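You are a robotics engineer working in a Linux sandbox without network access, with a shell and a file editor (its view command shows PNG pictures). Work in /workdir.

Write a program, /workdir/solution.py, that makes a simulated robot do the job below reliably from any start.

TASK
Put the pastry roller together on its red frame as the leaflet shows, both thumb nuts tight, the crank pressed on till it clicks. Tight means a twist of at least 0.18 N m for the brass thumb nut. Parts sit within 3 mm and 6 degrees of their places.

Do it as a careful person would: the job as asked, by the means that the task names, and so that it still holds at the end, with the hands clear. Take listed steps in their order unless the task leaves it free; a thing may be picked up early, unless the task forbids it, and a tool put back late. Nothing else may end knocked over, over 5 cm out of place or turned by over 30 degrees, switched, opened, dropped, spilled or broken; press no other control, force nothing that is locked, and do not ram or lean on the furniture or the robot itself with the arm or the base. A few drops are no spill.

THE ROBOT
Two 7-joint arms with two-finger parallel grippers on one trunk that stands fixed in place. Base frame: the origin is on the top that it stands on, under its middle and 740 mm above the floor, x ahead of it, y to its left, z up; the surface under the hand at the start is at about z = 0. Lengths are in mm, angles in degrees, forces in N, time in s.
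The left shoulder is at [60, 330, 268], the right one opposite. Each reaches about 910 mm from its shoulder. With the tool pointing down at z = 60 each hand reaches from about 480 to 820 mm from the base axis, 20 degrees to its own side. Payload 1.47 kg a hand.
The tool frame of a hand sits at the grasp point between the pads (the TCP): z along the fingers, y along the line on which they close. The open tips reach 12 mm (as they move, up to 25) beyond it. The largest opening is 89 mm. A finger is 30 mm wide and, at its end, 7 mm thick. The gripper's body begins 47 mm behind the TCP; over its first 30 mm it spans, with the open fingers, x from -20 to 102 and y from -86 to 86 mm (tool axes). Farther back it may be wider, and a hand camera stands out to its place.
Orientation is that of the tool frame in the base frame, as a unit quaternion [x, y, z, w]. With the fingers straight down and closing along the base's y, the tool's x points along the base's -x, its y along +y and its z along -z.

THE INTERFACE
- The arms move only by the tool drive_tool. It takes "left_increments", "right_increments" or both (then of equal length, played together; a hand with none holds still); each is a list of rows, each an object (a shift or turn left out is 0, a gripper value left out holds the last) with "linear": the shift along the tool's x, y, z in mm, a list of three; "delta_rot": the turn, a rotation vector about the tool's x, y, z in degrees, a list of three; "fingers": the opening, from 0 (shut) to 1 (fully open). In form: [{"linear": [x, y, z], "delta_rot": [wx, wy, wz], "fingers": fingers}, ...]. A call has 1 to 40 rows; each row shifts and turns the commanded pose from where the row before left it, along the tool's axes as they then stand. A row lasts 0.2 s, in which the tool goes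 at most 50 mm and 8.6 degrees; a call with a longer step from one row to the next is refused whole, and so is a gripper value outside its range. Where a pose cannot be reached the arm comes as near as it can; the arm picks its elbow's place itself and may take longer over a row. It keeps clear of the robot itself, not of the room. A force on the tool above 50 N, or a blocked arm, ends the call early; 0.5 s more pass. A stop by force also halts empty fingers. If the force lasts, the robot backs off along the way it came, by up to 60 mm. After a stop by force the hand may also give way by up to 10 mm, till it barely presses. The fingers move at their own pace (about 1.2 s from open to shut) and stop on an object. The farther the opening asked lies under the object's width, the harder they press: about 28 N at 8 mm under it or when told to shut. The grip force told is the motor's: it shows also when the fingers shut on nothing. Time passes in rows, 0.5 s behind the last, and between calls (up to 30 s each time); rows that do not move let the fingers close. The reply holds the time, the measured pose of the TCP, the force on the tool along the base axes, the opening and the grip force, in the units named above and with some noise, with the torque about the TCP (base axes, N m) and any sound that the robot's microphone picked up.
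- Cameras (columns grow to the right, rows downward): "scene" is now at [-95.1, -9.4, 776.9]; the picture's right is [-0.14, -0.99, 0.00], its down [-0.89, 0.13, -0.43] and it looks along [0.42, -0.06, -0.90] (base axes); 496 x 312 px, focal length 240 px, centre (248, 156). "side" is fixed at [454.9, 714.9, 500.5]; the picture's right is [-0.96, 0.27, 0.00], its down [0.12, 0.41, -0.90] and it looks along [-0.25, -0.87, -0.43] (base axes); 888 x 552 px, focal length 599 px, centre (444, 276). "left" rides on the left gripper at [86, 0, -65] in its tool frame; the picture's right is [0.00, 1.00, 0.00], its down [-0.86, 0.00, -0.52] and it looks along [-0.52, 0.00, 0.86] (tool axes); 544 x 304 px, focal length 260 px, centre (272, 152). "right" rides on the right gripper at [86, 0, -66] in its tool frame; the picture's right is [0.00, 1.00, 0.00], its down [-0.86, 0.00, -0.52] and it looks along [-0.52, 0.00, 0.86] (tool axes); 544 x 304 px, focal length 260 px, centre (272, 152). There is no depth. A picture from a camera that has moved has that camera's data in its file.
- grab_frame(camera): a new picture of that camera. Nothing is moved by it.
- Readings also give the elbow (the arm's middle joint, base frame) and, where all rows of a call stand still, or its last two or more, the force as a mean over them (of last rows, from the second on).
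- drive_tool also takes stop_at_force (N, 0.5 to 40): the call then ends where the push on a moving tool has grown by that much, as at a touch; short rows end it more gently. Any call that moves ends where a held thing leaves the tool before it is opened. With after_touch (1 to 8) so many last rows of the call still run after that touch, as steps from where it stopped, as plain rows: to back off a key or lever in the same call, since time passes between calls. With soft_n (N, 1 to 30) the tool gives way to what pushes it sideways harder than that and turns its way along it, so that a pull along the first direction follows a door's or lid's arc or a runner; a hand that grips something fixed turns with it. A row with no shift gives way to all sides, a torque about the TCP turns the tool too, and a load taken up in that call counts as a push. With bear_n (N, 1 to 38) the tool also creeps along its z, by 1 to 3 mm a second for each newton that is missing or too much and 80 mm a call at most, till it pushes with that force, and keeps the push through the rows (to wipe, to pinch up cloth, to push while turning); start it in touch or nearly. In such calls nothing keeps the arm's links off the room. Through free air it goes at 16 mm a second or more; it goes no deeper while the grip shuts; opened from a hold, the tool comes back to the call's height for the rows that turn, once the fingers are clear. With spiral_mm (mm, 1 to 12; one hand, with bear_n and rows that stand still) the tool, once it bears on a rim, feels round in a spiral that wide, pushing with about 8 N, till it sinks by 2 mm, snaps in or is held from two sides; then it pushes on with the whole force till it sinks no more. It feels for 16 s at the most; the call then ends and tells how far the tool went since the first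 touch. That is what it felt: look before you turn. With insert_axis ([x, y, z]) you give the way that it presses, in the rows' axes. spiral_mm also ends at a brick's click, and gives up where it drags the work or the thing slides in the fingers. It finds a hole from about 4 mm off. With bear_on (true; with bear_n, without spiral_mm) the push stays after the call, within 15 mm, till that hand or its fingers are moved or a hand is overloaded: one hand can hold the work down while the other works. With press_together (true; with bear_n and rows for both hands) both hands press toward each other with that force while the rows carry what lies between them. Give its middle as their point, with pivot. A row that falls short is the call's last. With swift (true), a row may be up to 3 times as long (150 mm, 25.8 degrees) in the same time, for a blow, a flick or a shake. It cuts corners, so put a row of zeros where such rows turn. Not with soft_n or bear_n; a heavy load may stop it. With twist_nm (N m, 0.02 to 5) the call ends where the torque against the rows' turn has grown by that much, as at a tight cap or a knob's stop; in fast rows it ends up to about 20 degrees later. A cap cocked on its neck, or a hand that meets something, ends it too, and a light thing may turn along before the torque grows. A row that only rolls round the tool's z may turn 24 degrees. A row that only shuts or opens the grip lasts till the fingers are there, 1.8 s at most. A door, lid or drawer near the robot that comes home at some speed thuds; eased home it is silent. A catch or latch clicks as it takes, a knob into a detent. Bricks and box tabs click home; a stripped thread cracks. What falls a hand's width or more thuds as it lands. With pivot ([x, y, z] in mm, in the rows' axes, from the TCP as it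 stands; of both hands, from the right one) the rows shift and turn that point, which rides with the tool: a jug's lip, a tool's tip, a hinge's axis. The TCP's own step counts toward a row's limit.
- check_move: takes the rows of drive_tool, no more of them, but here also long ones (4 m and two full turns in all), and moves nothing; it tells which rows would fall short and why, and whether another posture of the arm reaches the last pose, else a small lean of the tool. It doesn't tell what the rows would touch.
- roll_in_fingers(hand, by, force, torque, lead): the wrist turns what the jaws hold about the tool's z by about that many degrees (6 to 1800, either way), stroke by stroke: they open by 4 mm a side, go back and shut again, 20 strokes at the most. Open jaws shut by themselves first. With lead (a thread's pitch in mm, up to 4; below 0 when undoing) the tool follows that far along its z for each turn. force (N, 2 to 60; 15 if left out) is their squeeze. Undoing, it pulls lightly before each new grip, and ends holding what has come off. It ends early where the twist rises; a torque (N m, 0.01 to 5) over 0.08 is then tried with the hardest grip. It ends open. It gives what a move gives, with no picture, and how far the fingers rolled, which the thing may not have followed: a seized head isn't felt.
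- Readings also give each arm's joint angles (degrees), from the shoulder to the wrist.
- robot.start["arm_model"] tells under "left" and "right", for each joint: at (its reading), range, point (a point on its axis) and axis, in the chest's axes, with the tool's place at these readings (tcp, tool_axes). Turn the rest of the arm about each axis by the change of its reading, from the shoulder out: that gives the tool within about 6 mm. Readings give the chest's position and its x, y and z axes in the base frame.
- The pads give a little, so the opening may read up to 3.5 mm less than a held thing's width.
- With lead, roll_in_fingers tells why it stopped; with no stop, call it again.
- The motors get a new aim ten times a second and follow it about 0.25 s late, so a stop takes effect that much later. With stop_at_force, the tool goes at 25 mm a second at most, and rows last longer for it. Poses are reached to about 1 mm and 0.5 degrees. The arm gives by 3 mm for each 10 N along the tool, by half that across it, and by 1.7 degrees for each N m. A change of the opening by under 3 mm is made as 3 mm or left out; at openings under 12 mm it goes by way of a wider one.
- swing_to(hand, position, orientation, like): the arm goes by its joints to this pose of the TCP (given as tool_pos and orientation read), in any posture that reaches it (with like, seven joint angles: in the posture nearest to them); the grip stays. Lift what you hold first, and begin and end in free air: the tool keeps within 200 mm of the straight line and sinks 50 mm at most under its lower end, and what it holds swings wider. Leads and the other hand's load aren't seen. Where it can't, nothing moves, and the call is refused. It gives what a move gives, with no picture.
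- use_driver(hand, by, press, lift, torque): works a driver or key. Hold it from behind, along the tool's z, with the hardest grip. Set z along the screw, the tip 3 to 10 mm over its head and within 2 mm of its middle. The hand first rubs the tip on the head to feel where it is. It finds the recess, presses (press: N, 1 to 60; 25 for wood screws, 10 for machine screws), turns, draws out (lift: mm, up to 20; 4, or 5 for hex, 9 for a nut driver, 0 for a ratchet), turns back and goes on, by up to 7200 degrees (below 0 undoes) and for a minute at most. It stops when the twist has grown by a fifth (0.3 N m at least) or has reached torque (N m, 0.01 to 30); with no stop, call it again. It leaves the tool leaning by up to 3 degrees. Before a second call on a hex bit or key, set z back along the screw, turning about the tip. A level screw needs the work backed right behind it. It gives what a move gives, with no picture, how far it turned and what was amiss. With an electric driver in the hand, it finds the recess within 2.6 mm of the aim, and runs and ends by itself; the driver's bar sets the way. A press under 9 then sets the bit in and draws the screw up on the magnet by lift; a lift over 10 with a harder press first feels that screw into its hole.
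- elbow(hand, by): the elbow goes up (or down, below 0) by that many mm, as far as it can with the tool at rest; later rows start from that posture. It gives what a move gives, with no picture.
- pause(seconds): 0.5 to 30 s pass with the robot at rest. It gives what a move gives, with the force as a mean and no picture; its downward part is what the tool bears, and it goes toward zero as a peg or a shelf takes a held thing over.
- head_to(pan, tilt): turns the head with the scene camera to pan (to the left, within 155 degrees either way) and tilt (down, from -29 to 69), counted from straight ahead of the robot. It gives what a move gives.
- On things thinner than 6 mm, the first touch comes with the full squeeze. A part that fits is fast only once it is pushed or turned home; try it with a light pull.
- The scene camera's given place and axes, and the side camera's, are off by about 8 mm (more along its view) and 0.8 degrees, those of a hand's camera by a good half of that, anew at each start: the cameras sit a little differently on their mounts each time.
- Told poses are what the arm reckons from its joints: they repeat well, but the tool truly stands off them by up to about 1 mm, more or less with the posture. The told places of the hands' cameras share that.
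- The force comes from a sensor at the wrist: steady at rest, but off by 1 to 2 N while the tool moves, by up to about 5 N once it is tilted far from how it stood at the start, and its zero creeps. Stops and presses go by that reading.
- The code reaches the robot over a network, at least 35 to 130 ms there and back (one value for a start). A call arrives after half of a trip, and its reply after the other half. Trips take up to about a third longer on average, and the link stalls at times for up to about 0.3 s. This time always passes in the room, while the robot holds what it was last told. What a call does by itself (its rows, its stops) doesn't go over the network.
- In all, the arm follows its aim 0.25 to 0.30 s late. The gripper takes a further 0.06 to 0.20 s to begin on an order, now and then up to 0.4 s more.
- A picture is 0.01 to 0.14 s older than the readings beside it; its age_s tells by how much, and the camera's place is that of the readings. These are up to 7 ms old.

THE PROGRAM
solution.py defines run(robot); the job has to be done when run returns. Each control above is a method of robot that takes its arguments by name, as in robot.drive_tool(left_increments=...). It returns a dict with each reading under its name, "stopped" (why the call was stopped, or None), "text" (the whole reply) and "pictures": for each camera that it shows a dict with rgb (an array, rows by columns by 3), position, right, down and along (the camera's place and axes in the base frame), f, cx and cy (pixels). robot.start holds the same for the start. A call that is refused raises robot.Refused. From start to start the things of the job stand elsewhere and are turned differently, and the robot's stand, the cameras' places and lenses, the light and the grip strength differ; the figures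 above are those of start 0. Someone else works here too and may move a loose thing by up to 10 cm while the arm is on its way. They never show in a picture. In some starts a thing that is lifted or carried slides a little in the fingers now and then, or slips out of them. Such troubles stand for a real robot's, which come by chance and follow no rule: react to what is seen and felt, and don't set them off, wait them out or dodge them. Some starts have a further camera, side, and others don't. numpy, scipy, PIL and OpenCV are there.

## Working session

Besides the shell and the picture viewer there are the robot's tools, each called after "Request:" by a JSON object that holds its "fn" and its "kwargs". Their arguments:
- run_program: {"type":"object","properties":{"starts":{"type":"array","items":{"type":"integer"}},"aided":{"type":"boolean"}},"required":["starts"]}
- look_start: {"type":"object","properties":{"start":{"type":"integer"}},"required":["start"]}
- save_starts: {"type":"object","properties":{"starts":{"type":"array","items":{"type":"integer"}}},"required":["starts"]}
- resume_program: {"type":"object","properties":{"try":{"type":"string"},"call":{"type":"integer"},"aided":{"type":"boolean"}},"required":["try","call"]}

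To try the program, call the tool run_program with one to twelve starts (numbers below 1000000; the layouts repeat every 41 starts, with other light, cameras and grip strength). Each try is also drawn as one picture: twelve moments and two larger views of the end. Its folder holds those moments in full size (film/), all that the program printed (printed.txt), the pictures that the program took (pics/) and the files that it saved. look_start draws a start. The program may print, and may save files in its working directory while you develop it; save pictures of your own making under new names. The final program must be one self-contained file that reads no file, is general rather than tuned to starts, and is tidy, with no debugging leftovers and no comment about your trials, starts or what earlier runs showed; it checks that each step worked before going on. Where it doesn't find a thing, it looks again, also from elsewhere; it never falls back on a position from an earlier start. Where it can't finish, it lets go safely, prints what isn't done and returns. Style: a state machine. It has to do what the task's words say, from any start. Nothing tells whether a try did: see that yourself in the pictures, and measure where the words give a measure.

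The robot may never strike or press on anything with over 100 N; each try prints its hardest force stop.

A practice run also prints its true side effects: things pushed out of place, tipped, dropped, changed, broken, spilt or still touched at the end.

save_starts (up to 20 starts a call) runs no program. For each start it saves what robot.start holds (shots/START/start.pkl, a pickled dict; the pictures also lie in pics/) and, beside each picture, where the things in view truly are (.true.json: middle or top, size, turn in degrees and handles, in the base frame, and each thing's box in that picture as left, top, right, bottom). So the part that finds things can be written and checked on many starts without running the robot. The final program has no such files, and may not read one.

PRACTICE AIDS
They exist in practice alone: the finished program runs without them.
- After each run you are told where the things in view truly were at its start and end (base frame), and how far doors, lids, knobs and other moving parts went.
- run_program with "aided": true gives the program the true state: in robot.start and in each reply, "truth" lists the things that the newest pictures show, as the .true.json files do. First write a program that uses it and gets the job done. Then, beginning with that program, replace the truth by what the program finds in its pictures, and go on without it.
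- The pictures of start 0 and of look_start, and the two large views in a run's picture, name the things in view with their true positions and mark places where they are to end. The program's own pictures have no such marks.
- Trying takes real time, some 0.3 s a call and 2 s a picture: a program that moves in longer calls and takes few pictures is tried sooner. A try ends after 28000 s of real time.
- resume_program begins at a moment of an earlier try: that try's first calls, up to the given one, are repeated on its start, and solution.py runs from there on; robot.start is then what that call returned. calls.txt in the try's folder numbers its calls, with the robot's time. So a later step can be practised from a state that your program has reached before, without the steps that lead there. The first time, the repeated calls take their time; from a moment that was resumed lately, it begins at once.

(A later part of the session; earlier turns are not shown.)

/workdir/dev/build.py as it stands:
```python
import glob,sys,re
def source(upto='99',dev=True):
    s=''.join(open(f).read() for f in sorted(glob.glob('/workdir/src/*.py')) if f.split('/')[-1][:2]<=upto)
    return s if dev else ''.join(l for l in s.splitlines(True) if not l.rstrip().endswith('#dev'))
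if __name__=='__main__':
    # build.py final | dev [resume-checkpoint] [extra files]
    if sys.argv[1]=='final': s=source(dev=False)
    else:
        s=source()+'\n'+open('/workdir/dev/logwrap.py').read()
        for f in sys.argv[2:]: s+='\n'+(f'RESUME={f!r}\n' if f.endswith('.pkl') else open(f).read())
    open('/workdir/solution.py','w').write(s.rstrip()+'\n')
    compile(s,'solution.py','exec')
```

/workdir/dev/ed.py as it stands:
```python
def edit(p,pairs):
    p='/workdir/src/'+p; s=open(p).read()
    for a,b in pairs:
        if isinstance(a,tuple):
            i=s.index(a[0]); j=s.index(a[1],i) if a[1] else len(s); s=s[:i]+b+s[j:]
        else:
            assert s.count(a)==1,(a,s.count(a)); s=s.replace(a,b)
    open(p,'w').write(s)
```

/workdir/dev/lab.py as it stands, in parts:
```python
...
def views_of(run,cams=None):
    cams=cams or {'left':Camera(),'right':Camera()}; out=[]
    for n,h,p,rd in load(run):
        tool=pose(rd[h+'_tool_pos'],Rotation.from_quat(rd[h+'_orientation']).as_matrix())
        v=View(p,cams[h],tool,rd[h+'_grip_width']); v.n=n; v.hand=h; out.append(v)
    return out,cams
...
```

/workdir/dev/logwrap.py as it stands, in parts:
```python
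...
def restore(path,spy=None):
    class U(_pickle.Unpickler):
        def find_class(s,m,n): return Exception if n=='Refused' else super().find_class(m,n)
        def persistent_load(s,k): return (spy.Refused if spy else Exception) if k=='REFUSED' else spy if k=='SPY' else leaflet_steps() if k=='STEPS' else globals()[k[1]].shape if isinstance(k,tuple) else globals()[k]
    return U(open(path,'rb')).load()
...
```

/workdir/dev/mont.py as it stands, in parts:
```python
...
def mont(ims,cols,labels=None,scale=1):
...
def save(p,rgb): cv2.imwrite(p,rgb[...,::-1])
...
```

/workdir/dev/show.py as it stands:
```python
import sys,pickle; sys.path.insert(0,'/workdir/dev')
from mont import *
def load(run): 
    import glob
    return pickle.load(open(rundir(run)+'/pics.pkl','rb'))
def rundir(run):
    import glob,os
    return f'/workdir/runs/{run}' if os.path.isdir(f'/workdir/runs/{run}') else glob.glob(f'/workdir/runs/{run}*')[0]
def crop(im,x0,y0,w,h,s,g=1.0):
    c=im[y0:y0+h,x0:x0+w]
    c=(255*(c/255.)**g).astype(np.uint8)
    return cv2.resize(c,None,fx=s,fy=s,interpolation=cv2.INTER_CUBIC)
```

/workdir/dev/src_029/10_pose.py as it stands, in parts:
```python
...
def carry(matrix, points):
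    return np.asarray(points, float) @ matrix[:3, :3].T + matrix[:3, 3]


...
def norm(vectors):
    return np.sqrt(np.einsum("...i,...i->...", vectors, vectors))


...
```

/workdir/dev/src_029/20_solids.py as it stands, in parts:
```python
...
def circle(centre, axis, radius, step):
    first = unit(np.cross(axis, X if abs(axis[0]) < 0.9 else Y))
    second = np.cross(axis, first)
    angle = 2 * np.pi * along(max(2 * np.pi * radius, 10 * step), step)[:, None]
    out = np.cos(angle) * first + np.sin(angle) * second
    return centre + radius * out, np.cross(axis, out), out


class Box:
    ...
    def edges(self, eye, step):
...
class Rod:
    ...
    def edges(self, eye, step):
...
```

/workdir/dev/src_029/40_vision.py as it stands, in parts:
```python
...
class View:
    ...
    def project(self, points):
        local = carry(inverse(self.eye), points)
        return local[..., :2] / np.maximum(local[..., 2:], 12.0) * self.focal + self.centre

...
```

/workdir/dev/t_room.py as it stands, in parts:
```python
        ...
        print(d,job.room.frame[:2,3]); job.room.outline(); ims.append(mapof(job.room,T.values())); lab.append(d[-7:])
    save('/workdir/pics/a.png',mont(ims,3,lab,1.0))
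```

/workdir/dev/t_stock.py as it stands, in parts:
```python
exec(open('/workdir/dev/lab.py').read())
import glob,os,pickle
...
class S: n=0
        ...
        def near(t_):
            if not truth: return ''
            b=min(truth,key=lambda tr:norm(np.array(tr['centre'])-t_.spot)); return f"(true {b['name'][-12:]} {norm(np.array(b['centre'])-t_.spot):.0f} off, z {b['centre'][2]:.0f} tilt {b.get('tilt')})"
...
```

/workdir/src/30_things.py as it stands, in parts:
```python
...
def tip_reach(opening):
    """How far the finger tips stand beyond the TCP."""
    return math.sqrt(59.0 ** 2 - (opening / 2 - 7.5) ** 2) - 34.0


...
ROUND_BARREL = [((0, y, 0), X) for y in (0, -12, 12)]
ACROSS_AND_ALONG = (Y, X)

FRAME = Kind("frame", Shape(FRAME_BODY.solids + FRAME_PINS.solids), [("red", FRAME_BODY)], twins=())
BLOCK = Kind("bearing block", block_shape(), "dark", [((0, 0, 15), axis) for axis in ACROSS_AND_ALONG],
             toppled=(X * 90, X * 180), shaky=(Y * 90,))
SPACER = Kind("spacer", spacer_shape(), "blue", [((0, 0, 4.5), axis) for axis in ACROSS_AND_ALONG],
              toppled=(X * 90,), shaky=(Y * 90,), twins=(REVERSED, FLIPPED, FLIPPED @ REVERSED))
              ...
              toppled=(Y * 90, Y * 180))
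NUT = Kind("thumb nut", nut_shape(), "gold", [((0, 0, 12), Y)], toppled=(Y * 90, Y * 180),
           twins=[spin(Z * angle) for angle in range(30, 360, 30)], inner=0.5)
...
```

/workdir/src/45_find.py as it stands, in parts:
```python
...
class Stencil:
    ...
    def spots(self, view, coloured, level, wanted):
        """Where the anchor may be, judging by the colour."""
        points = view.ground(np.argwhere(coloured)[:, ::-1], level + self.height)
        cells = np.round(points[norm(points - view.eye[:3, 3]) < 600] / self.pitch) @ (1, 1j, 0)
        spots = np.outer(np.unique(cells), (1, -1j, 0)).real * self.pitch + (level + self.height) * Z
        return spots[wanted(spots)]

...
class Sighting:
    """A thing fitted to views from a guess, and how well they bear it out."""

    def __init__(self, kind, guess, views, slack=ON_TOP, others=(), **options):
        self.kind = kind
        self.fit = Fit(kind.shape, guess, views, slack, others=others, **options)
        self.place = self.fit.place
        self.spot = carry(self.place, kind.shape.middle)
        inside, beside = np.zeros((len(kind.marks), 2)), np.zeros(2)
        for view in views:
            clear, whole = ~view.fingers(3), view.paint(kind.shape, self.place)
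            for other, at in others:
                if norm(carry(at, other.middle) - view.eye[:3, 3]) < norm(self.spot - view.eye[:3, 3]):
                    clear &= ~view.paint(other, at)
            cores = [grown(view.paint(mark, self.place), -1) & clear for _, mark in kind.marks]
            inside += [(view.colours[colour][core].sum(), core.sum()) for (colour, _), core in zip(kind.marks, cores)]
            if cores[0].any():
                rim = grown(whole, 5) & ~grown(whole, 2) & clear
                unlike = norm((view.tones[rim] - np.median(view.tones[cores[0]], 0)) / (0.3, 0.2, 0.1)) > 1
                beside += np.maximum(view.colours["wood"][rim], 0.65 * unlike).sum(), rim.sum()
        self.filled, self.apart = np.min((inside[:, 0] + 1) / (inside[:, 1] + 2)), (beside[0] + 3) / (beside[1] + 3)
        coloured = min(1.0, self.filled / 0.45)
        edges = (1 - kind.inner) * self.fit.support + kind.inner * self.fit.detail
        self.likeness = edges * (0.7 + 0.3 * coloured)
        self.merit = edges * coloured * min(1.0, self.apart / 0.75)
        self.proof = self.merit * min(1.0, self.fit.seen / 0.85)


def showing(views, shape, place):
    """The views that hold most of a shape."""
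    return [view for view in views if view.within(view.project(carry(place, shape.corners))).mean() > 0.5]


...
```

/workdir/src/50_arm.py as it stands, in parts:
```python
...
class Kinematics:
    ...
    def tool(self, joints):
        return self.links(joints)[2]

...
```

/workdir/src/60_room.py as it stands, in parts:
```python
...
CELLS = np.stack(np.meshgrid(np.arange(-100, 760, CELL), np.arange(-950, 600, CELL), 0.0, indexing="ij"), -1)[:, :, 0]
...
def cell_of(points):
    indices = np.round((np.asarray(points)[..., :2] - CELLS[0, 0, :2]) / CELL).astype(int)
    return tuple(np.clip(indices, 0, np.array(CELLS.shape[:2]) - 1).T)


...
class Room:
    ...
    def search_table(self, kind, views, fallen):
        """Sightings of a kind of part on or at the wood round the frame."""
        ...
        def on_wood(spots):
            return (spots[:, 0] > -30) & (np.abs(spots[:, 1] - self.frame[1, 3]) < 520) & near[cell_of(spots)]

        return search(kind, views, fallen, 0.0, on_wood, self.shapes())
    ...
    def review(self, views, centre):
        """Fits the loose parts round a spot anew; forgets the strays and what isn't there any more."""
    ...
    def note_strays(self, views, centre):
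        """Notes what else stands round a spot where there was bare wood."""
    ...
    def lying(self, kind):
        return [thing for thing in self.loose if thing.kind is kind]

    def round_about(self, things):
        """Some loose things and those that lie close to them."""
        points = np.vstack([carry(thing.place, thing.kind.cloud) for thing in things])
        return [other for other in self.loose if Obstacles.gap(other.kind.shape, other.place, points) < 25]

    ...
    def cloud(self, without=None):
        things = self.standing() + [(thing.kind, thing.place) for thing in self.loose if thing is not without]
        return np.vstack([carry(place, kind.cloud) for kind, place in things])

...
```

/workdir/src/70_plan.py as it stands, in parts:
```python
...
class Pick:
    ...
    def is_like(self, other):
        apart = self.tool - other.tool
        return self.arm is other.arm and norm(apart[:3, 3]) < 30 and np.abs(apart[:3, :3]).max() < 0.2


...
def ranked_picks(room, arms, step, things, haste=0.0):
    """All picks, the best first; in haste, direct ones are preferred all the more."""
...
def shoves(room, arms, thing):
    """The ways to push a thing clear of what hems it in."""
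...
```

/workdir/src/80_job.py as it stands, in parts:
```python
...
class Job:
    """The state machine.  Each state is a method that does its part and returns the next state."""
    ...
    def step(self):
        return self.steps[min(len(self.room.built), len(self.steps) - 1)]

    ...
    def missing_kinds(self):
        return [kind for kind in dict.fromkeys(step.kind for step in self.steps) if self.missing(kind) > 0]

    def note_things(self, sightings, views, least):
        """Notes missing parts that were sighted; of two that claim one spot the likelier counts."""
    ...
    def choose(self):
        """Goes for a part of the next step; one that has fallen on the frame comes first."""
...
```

```bash
cd /workdir; cat > /tmp/t2.py <<'E'
exec(open('/workdir/dev/lab.py').read())
import glob
class S: n=0
SPY=S()
def log(*a): pass
ims=[]
for run,n in (('028_start12',63),('028_start9',128),('029_start20',82),('029_start20',141),('028_start11',647)):
    job=restore(f'/workdir/runs/{run}/cp/{n:04d}_find.pkl'); room=job.room
    V,_=views_of(run,{h:a.camera for h,a in job.arms.items()})
    views=[v for v in V if v.n>n][:2]
    s=room.search_table(job.step.kind,views,True)
    print(run,n,job.last_seen,room.frame[:3,3])
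    for f in s: print('   ',f.spot,f.place[2,:3],np.array([f.merit,f.fit.support,f.fit.detail,f.fit.seen,f.filled,f.apart]),len(f.fit.edges),room.bare[cell_of(f.spot)])
    for v in views:
        im=v.rgb.copy()
        for f in s:
            p=v.project(f.spot); cv2.circle(im,tuple(int(x) for x in p),22,(0,255,0),1); cv2.putText(im,f'{f.merit:.2f}',(int(p[0])+20,int(p[1])),0,0.4,(0,255,0))
        ims.append(im)
save('/workdir/pics/a.png',mont(ims,4,None,0.95))
E
python3 /tmp/t2.py
```

```text
028_start12 63 [230.9   82.41   0.  ] [340.05 -59.57   0.  ]
    [219.54 220.81  14.78] [-0. -0.  1.] [0.89 0.92 0.8  1.   0.94 1.  ] 2 True
    [365.69 300.51  14.92] [-0. -0.  1.] [0.87 0.9  0.75 1.   0.86 0.98] 1 True
    [515.8  -63.64  14.98] [0. 0. 1.] [0.85 0.92 0.6  0.71 0.5  1.  ] 1 False
    [ 452.35 -160.61   14.95] [-0. -0.  1.] [0.84 0.87 0.71 0.88 0.96 0.88] 1 True
    [250.19   8.55   7.44] [-0.  1. -0.] [0.82 0.87 0.64 0.9  0.96 0.93] 2 True
    [468.58 389.55   7.76] [0. 1. 0.] [0.53 0.6  0.28 1.   0.67 0.85] 1 False
    [-21.76   0.17   7.74] [0. 1. 0.] [0.4  0.49 0.45 1.   1.   0.62] 1 False
028_start9 128 [ 321.64 -112.12    0.  ] [339.94 -59.71  -0.  ]
    [371.17  76.99  14.95] [ 0. -0.  1.] [0.93 0.95 0.86 1.   0.98 1.  ] 1 True
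    [227.21  96.77   7.67] [ 0.  1. -0.] [0.79 0.83 0.61 0.89 0.88 1.  ] 1 True
    [-42.58  52.67   7.79] [-0.  1. -0.] [0.54 0.64 0.2  0.71 0.92 0.74] 1 True
    [ 377.22 -122.63   27.75] [-1. -0. -0.] [0.39 0.45 0.17 0.62 0.74 1.  ] 2 True
    [17.6  19.12 14.97] [-0. -0.  1.] [0.35 0.49 0.55 0.83 0.96 0.53] 1 False
    [ 579.29 -200.75   14.99] [0. 0. 1.] [0.35 0.56 0.6  1.   0.33 0.63] 1 False
029_start20 82 [218.62 -91.94   0.  ] [290.38 -59.35   0.  ]
    [294.55 200.92  14.97] [0. 0. 1.] [0.88 0.9  0.77 1.   0.95 1.  ] 1 True
    [424.61  -2.37   7.74] [-0.  1.  0.] [0.68 0.78 0.3  1.   0.96 0.89] 1 True
    [420.09 105.99  15.  ] [ 0.  0. -1.] [0.63 0.86 0.6  0.51 0.35 0.93] 1 True
    [ 176.54 -123.83   15.09] [-0. -0.  1.] [0.59 0.6  0.56 0.98 0.91 1.  ] 2 True
    [376.47 -11.34  27.76] [-1.  0. -0.] [0.4  0.42 0.29 1.   0.6  0.75] 1 True
    [-26.45   1.04   7.75] [-0.  1. -0.] [0.38 0.47 0.36 0.85 1.   0.63] 1 False
    [ 14.79 -21.14   7.76] [-0.  1.  0.] [0.37 0.61 0.01 1.   0.95 0.56] 1 False
029_start20 141 [169.42 -91.04   0.  ] [290.38 -59.35   0.  ]
    [369.72 202.85  14.99] [ 0.  0. -1.] [0.7  0.85 0.45 0.54 0.41 0.96] 1 True
    [ 178.76 -123.53   15.06] [0. 0. 1.] [0.67 0.69 0.55 1.   0.89 1.  ] 2 True
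    [185.3  -30.23   7.89] [0. 1. 0.] [0.65 0.67 0.53 1.   0.96 0.97] 2 True
    [420.52   2.49   7.74] [-0.  1.  0.] [0.6  0.66 0.34 1.   0.96 0.93] 1 True
    [-32.13 -13.28  15.01] [-0. -0. -1.] [0.42 0.47 0.42 1.   0.98 0.68] 2 False
    [  1.15 -25.29  27.73] [-1.  0.  0.] [0.26 0.35 0.22 1.   1.   0.6 ] 2 False
    [17.15 18.34 15.08] [-0. -0.  1.] [0.25 0.36 0.37 1.   0.99 0.52] 2 False
    [ 28.58 -29.17  27.78] [-1.  0.  0.] [0.23 0.35 0.1  1.   0.99 0.56] 2 False
028_start11 647 [ 206.32 -446.34    0.  ] [ 339.8  -260.17   -0.  ]
    [ 259.08 -547.12    9.  ] [ 0. -0. -1.] [0.72 0.77 0.52 0.71 0.89 1.  ] 1 True
    [ 550.3  -281.69    8.98] [ 0. -0.  1.] [0.45 0.48 0.44 0.84 0.7  0.72] 1 False
    [ 515.61 -182.62    8.99] [ 0. -0. -1.] [0.45 0.44 0.77 1.   0.4  0.89] 1 True
    [  66.12 -709.63    8.96] [-0. -0. -1.] [0.38 0.57 0.07 1.   0.95 0.6 ] 1 False
```

View /workdir/pics/a.png

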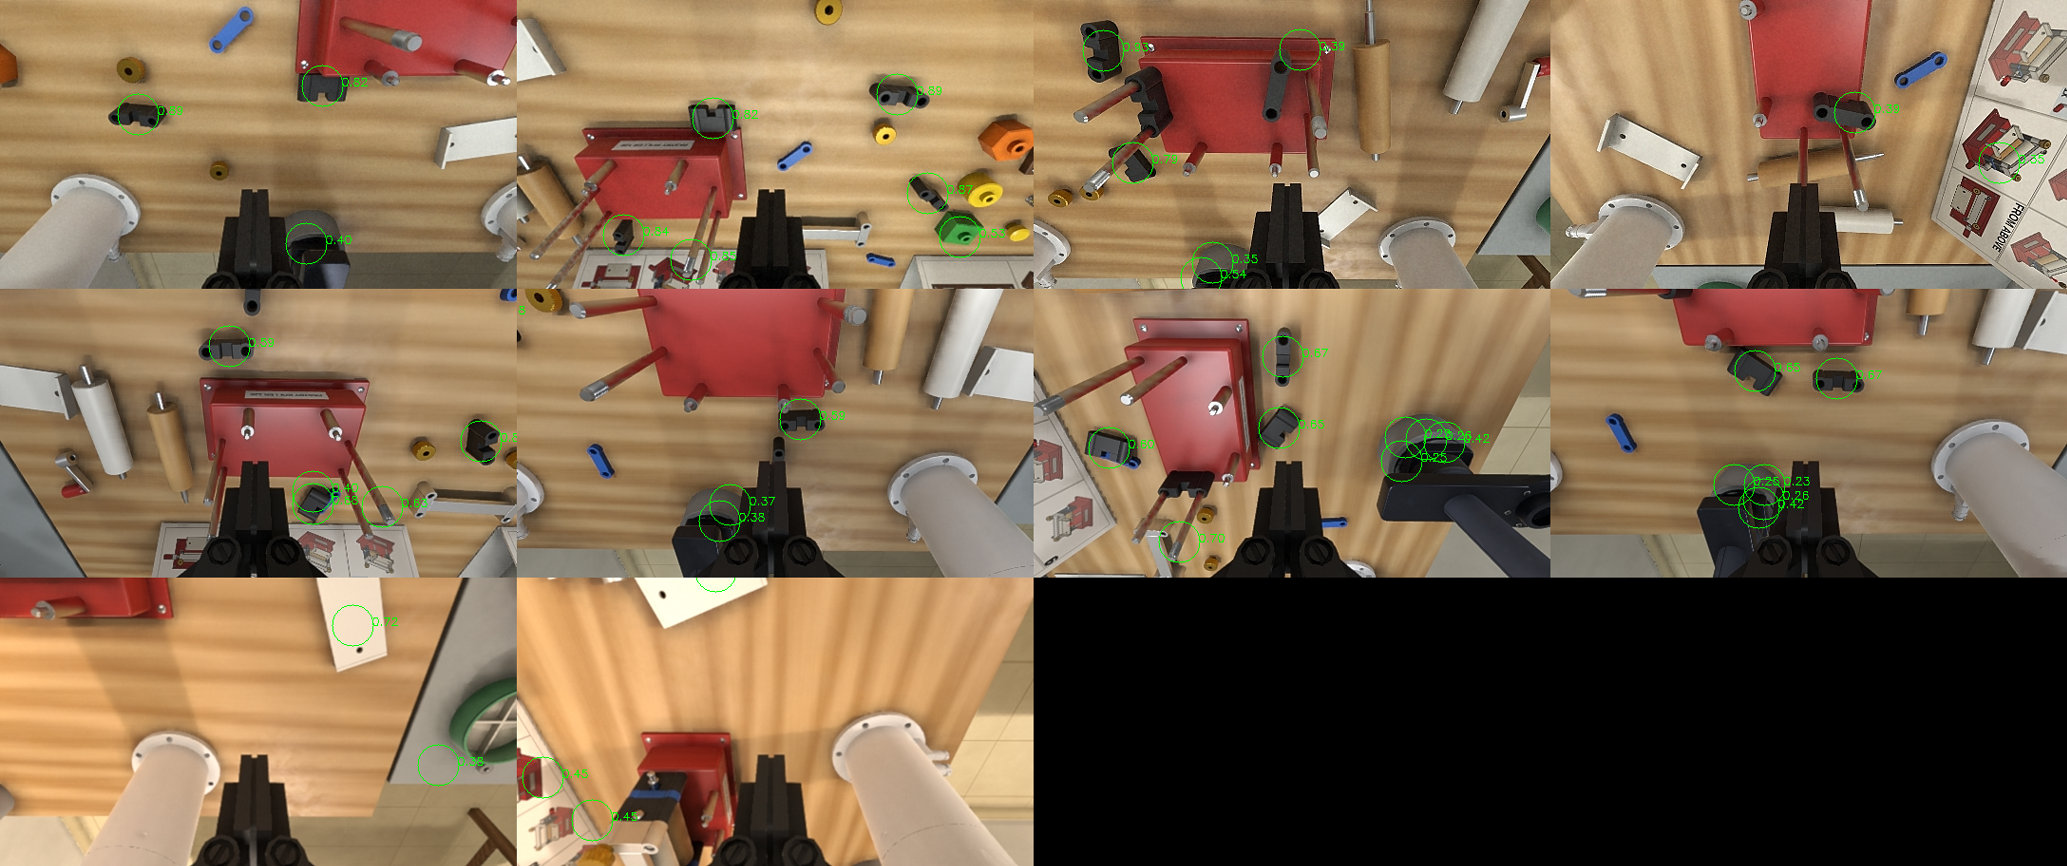

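```bash
cd /workdir; cat dev/bench.py | head -60; cat dev/t_room.py | head -40
```

```text
# per-view detection bench: bench.py KINDS(comma of first letters) [every] [runs glob]
exec(open('/workdir/dev/lab.py').read())
import glob,os,multiprocessing
NAMES={'bearing block':BLOCK,'roller spacer':SPACER,'wooden drive roller':DRIVE_ROLLER,'white top roller':TOP_ROLLER,'roller bridge':BRIDGE,'brass thumb nut':NUT,'feed chute':CHUTE,'roller crank':CRANK}
def cases(run):
    cps=sorted(glob.glob(f'/workdir/runs/{run}/cp/*.pkl')); cps=[c for c in cps if 'survey' not in c and 'calibrate' not in c]
    if not cps: return
    job=restore(cps[-1]); cams={h:a.camera for h,a in job.arms.items()}
    if not all(c.calibrated for c in cams.values()): return
    V,_=views_of(run,cams); P=load(run); seen=set()
    for v,p in zip(V,P):
        T=p[3].get('truth') or []
        n=sum(t['name'] in NAMES and t['centre'][2]>50 and abs(t['centre'][0]-job.room.frame[0,3])<70 and abs(t['centre'][1]-job.room.frame[1,3])<130 for t in T)
        v.truth=T; v.room=job.room
        v.others=[(FRAME.shape,job.room.frame)]+[(k.shape,pl) for k,pl in job.room.built if any(norm(np.array(t['centre'])-carry(pl,k.shape.middle))<12 for t in T)]
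        v.run=run
        if v.tool[2,3]>125 and not (v.opening>2 and p[3][v.hand+'_grip_force']>5): yield v
def one(run):
    out=[]
    for i,v in enumerate(cases(run)):
        if i%EVERY: continue
        for name,k in NAMES.items():
            if name.split()[0][:3] not in KINDS and name.split()[-1][:3] not in KINDS: continue
            tr=[t for t in v.truth if t['name']==name]
            t0=time.time(); S=search(k,[v],range(len(k.rests) if ALL else 1),wanted=lambda s:(s[:,0]>-30)&(abs(s[:,1]-v.room.frame[1,3])<520)&(distances_to(v.room.bare)<45)[cell_of(s)],others=v.others); dt=time.time()-t0
            for t in tr:
                c=np.array(t['centre']); 
                if c[2]>30: continue
                r=np.ptp(k.shape.hull,axis=0).max()/2; ring=c+r*np.array([[1,0,0],[-1,0,0],[0,1,0],[0,-1,0],[0,0,0]]); px=v.project(ring)
                if not v.within(px,3).all() or v.fingers(2)[tuple(px.round().astype(int).T[::-1])].any() or norm(c-v.eye[:3,3])>480: continue
                if any(o.hides(carry(inverse(at),ring),carry(inverse(at),v.eye[:3,3])).sum()>1 for o,at in v.others): continue
                g=min(S,key=lambda x:norm(x.spot-c)) if S else None
                out.append((k.name,run,v.n,'T',g.proof if g and norm(g.spot-c)<7 else 0,c,dt))
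            for x in S:
                if all(norm(x.spot-np.array(t['centre']))>=7 for t in tr) and x.proof>0.3: out.append((k.name,run,v.n,"F",x.proof,x.spot,dt))
    return out
if __name__=='__main__':
    KINDS=sys.argv[1].split(','); EVERY=int(sys.argv[2]); ALL=len(sys.argv)>4
    runs=[d.split('/')[-1] for g in sys.argv[3].split(',') for d in sorted(glob.glob(f'/workdir/runs/{g}*'))]
    with multiprocessing.Pool(2) as pool: R=sum(pool.map(one,runs,1),[])
    pickle.dump(R,open('/workdir/pics/bench.pkl','wb'))
    for k in dict.fromkeys(r[0] for r in R):
        m=np.array([r[4] for r in R if r[0]==k and r[3]=='T']); f=sorted([r for r in R if r[0]==k and r[3]=='F'],key=lambda r:-r[4])
        print(k,len(m),'hit %.2f'%(m>0.33).mean(),'pct',np.percentile(m,[5,15,30,50,80]),'false',len(f),' '.join(f'{r[1][1:3]}s{r[1].split("start")[1]}:{r[2]}={r[4]:.2f}' for r in f[:7]),'t %.2f'%np.mean([r[6] for r in R if r[0]==k]))
exec(open('/workdir/dev/lab.py').read())
import glob
def mapof(room,T=()):
    im=np.zeros(room.bare.shape+(3,),np.uint8)+60; im[room.bare]=(170,130,80)
    im[cell_of(room.strange)]=(255,255,0); im[cell_of(room.cloud())]=(255,0,0)
    b=room.backdrop; im[cell_of(b[b[:,2]<130])]=(0,0,255)
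    im=cv2.resize(im,None,fx=2,fy=2,interpolation=cv2.INTER_NEAREST)
    for t in T:
        if 'leaflet' in t['name'] or 'sheet' in t['name']:
            c=np.array(t.get('centre',t.get('top'))); print(t['name'],c,t['size'],t['yaw'])
            i,j=cell_of(c); cv2.circle(im,(2*int(j),2*int(i)),4,(0,255,0),-1)
    return im[::-1,::-1].copy()
if __name__=='__main__':
    ims=[];lab=[]
    for d in sorted(glob.glob(f'/workdir/runs/{sys.argv[1]}_*')):
        f=sorted(glob.glob(d+'/cp/*choose.pkl'))
        if not f: continue
        job=restore(f[0]); T={t['name']:t for s in load(d.split('/')[-1])[:14] for t in s[3].get('truth') or []}
        print(d,job.room.frame[:2,3]); job.room.outline(); ims.append(mapof(job.room,T.values())); lab.append(d[-7:])
    save('/workdir/pics/a.png',mont(ims,3,lab,1.0))
```

```bash
cd /workdir; cat > /tmp/e.py <<'E'
exec(open('/workdir/dev/ed.py').read())
edit('45_find.py',[
(('''        coloured = min(1.0, self.filled / 0.45)''','''

def showing'''),'''        edges = (1 - kind.inner) * self.fit.support + kind.inner * self.fit.detail
        coloured = min(1.0, self.filled / (0.7 if kind.marks[0][0] in ("dark", "blue") else 0.45))
        self.likeness = edges * (0.7 + 0.3 * min(1.0, self.filled / 0.45))
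        self.merit = edges * coloured * min(1.0, self.apart / 0.75)
        self.proof = self.merit * min(1.0, self.fit.seen / 0.85)
'''),
('''    """A thing fitted to views from a guess, and how well they bear it out."""
''','''    """A thing fitted to views from a guess, and how well they bear it out.

    The likeness goes by the edges.  The merit also asks that it has its colour and stands apart
    from its ground, and the proof that most of it shows.
    """
'''),
])
edit('60_room.py',[
('''            return (spots[:, 0] > -30) & (np.abs(spots[:, 1] - self.frame[1, 3]) < 520) & near[cell_of(spots)]
''','''            return ((spots[:, 0] > -30) & (np.abs(spots[:, 1] - self.frame[1, 3]) < 520) & near[cell_of(spots)]
                    & (norm(spots - (-30, 0, 0)) > 90))
''')])
E
python3 /tmp/e.py; cat > /tmp/t3.py <<'E'
exec(open('/workdir/dev/lab.py').read())
import glob
class S: n=0
SPY=S()
def log(*a): pass
def draw(room,sh,size=500):
    c=sh[0].thing.spot if sh else room.frame[:3,3]; im=np.full((size,size,3),255,np.uint8); k=1.3
    def px(p): p=np.atleast_2d(p); return np.c_[size/2-(p[:,1]-c[1])*k,size/2-(p[:,0]-c[0])*k].round().astype(int)
    for p in px(CELLS[~room.bare]): cv2.circle(im,tuple(map(int,p)),2,(200,200,200),-1)
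    for p in px(room.cloud()): cv2.circle(im,tuple(map(int,p)),1,(0,0,0),-1)
    for s,col in zip(sh[:3],((255,0,0),(0,160,0),(0,0,255))):
        tip=carry(s.tool,[(x,y,tip_reach(0)) for x,y in ((-15,-7.5),(15,-7.5),(15,7.5),(-15,7.5))])
        cv2.polylines(im,[px(tip)],True,col); cv2.arrowedLine(im,tuple(map(int,px(tip.mean(0))[0])),tuple(map(int,px(tip.mean(0)+s.way)[0])),col)
    return im
ims=[]
for run,n in (('029_start16',185),('029_start20',259),('029_start19',66),('028_start12',63),('028_start12',269),('029_start15',None)):
    if n is None: n=int(sorted(glob.glob(f'/workdir/runs/{run}/cp/*_make_room.pkl'))[0].split('/')[-1][:4]); job=restore(f'/workdir/runs/{run}/cp/{n:04d}_make_room.pkl'); room=job.room; kind=job.step.kind
    else:
        job=restore(f'/workdir/runs/{run}/cp/{n:04d}_find.pkl'); room=job.room; kind=job.step.kind
        V,_=views_of(run,{h:a.camera for h,a in job.arms.items()})
        views=[v for v in V if v.n>n][:2]; target=job.last_seen*(1,1,0); known=list(room.loose)
        room.review(views,target); job.note_things([f for k in job.missing_kinds() for f in room.search_table(k,views,True)],views,0.5); room.note_strays(views,target)
    new=[t for t in room.loose if t not in known and (t.kind is kind or isinstance(t,Stray))] if 'start15' not in run else room.lying(kind)
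    print(run,n,[(t.kind.name,t.spot) for t in new])
    t=time.time(); picks=list(itertools.islice(ranked_picks(room,job.both,job.step,[t_ for t_ in new if t_.kind is kind]),2)); print('  picks',[(p.cost,p.direct,p.tool[:3,2]) for p in picks],round(time.time()-t))
    t=time.time(); sh=sorted([s for t_ in room.round_about(new) for s in shoves(room,job.both,t_)],key=lambda s:s.cost); print('  shoves',len(sh),round(time.time()-t),'s')
    kept=[]
    for s in sh:
        if len(kept)<3 and not any(s.is_like(o) for o in kept): kept.append(s); print('    ',s.arm.hand,s.thing.kind.name,round(s.cost,1),s.way,s.tool[:3,3],s.tool[:3,2])
    ims.append(draw(room,kept))
save('/workdir/pics/a.png',mont(ims,3))
E
python3 /tmp/t3.py
```

```text
029_start16 185 [('wooden roller', array([ 370.44, -272.99,   17.65]))]
  picks [] 5
  shoves 58 26 s
     right wooden roller 12.6 [-169.04   45.29    0.  ] [ 443.85 -292.66   35.52] [-0.  0. -1.]
     right wooden roller 13.9 [-169.04   45.29    0.  ] [ 443.85 -292.66   35.52] [ 0. -0. -1.]
     right wooden roller 14.2 [-169.04   45.29    0.  ] [ 452.1  -291.15   39.04] [-0.34 -0.06 -0.94]
029_start20 259 [('spacer', array([415.62,  22.72,   4.5 ]))]
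  picks [] 2
  shoves 114 11 s
     right bearing block 7.2 [-14.24 -53.13   0.  ] [422.55  25.96  35.52] [-0.  0. -1.]
     left bearing block 7.2 [-14.24 -53.13   0.  ] [422.55  25.96  35.52] [-0.  0. -1.]
     right bearing block 7.3 [-22.5  -38.97   0.  ] [431.31  26.62  35.52] [ 0. -0. -1.]
029_start19 66 [('bearing block', array([389.41, -12.09,  27.75]))]
  picks [(np.float64(32.30740740198118), False, array([-0.43, -0.25, -0.87])), (np.float64(32.43158635094889), False, array([-0.43, -0.25, -0.87]))] 1
  shoves 216 11 s
     right bearing block 1.6 [-38.97  22.5    0.  ] [434.45 -38.09  26.52] [-0. -0. -1.]
     right bearing block 1.6 [-43.47  11.65   0.  ] [439.64 -25.55  26.52] [-0. -0. -1.]
     left bearing block 1.6 [-43.47  11.65   0.  ] [439.64 -25.55  26.52] [-0. -0. -1.]
028_start12 63 [('bearing block', array([250.19,   8.55,   7.75]))]
  picks [(np.float64(16.777892737775385), False, array([ 0.5 , -0.  , -0.87])), (np.float64(16.860803954658397), False, array([ 0.5 , -0.  , -0.87]))] 2
  shoves 2 9 s
     right bearing block 11.7 [ 0. 85.  0.] [250.19 -31.45  35.52] [ 0. -0. -1.]
     left bearing block 11.7 [ 0. 85.  0.] [250.19 -31.45  35.52] [ 0. -0. -1.]
028_start12 269 [('stray', array([ 297.5, -267.5,   10. ]))]
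  picks [] 0
  shoves 173 19 s
     right white roller 2.9 [-38.89 -38.89   0.  ] [ 379.15 -257.98   26.52] [-0.  0. -1.]
     right white roller 3.0 [-38.89 -38.89   0.  ] [ 379.15 -257.98   26.52] [ 0. -0. -1.]
     right white roller 3.4 [-22.5  -38.97   0.  ] [ 360.73 -258.84   26.52] [-0.  0. -1.]
029_start15 758 [('thumb nut', array([300.63, -65.9 ,  67.39]))]
  picks [] 1
  shoves 0 5 s
```

View /workdir/pics/a.png

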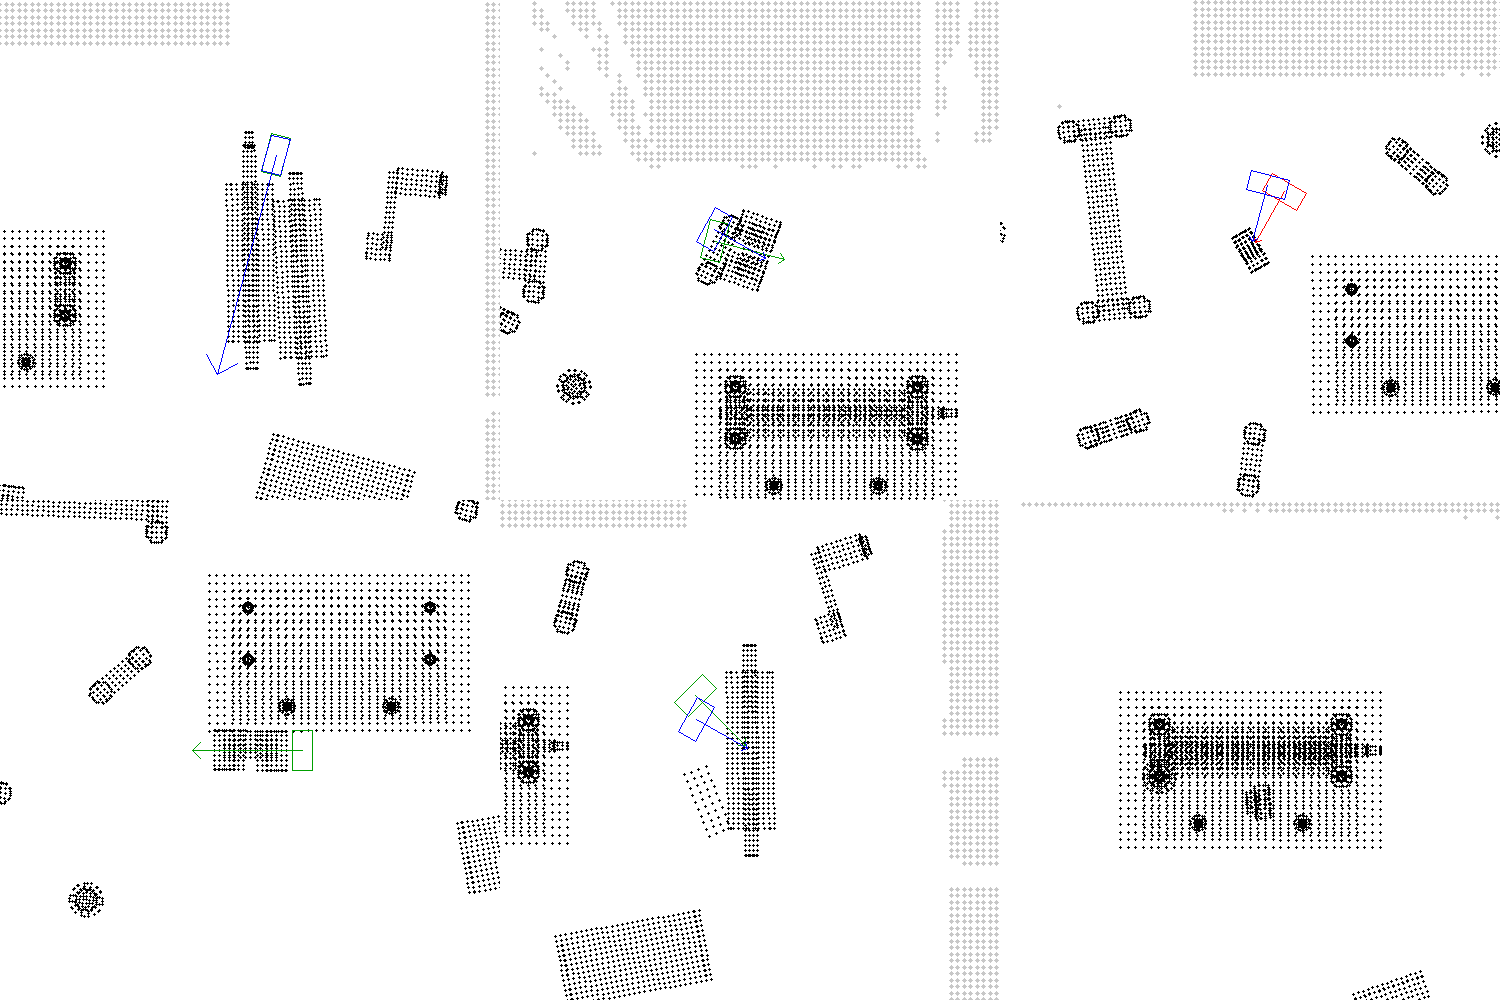

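```bash
cd /workdir; cat > /tmp/e.py <<'E'
exec(open('/workdir/dev/ed.py').read())
edit('30_things.py',[
('ACROSS_AND_ALONG = (Y, X)\n',''),
('[((0, 0, 15), axis) for axis in ACROSS_AND_ALONG]','[((0, 0, 15), axis) for axis in (X, Y, Z)]'),
('[((0, 0, 4.5), axis) for axis in ACROSS_AND_ALONG]','[((0, 0, 4.5), axis) for axis in (X, Y, Z)]'),
('[((0, 0, 12), Y)], toppled','[((0, 0, 12), Y), ((0, 0, 8.65), Z)], toppled'),
])
E
python3 /tmp/e.py; cat dev/build.py; cat dev/t_grips.py; cat > dev/x.py <<'E'
STEPS_MORE=1
def EXPERIMENT(job,name):
    n=len(job.room.built)+STEPS_MORE; choose=Job.choose
    def stop(self): return self.withdraw if len(self.room.built)>=n else choose(self)
    stop.__name__='choose'; Job.choose=stop
    job.run(getattr(job,name))
E
python3 /tmp/t3.py | grep -A1 "^02"
```

```text
import glob,sys,re
def source(upto='99',dev=True):
    s=''.join(open(f).read() for f in sorted(glob.glob('/workdir/src/*.py')) if f.split('/')[-1][:2]<=upto)
    return s if dev else ''.join(l for l in s.splitlines(True) if not l.rstrip().endswith('#dev'))
if __name__=='__main__':
    # build.py final | dev [resume-checkpoint] [extra files]
    if sys.argv[1]=='final': s=source(dev=False)
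    else:
        s=source()+'\n'+open('/workdir/dev/logwrap.py').read()
        for f in sys.argv[2:]: s+='\n'+(f'RESUME={f!r}\n' if f.endswith('.pkl') else open(f).read())
    open('/workdir/solution.py','w').write(s.rstrip()+'\n')
    compile(s,'solution.py','exec')
exec(open('/workdir/dev/lab.py').read())
for kind in (BLOCK,SPACER,BRIDGE,NUT,CHUTE,CRANK):
    for r in range(len(kind.rests)):
        t=time.time(); gs=slanting_grips(kind,tuple(np.round(kind.rests[r][2,:3],2))); rows={}
        for g in gs:
            T=kind.rests[r]@g.tool
            rows.setdefault((round(g.width),round(np.degrees(np.arccos(min(1,-T[2,2]))))),set()).add(round(float(g.flaw)))
        print(kind.name,r,len(gs),round(time.time()-t,1),'s',' '.join(f'w{k[0]}/{k[1]}:{sorted(v)[0]}' for k,v in sorted(rows.items())))
029_start16 185 [('wooden roller', array([ 370.44, -272.99,   17.65]))]
  picks [] 5
--
029_start20 259 [('spacer', array([415.62,  22.72,   4.5 ]))]
  picks [] 2
--
029_start19 66 [('bearing block', array([389.41, -12.09,  27.75]))]
  picks [(np.float64(32.30740740198118), False, array([-0.43, -0.25, -0.87])), (np.float64(32.43158635094889), False, array([-0.43, -0.25, -0.87]))] 3
--
028_start12 63 [('bearing block', array([250.19,   8.55,   7.75]))]
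  picks [(np.float64(16.777892737775385), False, array([ 0.5 , -0.  , -0.87])), (np.float64(16.860803954658397), False, array([ 0.5 , -0.  , -0.87]))] 3
--
028_start12 269 [('stray', array([ 297.5, -267.5,   10. ]))]
  picks [] 0
--
029_start15 758 [('thumb nut', array([300.63, -65.9 ,  67.39]))]
  picks [] 2
```

```bash
cd /workdir; ls; ls dev src runs | head -120; wc -l src/*
```

```text
dev
pics
runs
shots
solution.py
src
start0
dev:
base.py
bench.py
bshow.py
build.py
e1.py
e2.py
e3.py
e_survey.py
ed.py
exp.py
g1.py
g2.py
g3.py
geo.py
kin0.py
kin1.py
lab.py
logwrap.py
mont.py
moves.py
par.pkl
par2.pkl
plotlay.py
seg.sh
show.py
src_026
src_029
t_cal.py
t_find.py
t_fing.py
t_grips.py
t_map.py
t_plan.py
t_room.py
t_stock.py
tr.py
truth.py
v.py
x.py
x_drop.py

runs:
002_start1
004_start0
005_start0
006_start0
007_start0
008_start0
009_start1
009_start3
009_start4
010_start0
011_start0
012_start0
013_start0
014_start0
015_start0
016_start10
016_start13
016_start18
016_start2
016_start22
016_start27
016_start3
016_start30
016_start5
016_start7
017_start0
017_start1
017_start2
018_start2
019_start0
019_start1
019_start2
019_start3
020_start0
020_start2
020_start4
020_start5
021_start0
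022_start0
023_start0
024_start0
025_start0
026_start1
026_start2
026_start3
026_start4
026_start5
026_start6
026_start7
026_start8
027_start2
027_start3
027_start5
027_start7
028_start11
028_start12
028_start14
028_start9
029_start15
029_start16
029_start17
029_start19
029_start20
029_start21
029_start23
029_start24

src:
00_head.py
10_pose.py
20_solids.py
30_things.py
40_vision.py
45_find.py
50_arm.py
60_room.py
70_plan.py
    12 src/00_head.py
    71 src/10_pose.py
   173 src/20_solids.py
   168 src/30_things.py
   207 src/40_vision.py
   155 src/45_find.py
   193 src/50_arm.py
   209 src/60_room.py
   264 src/70_plan.py
   658 src/80_job.py
  2110 total
```

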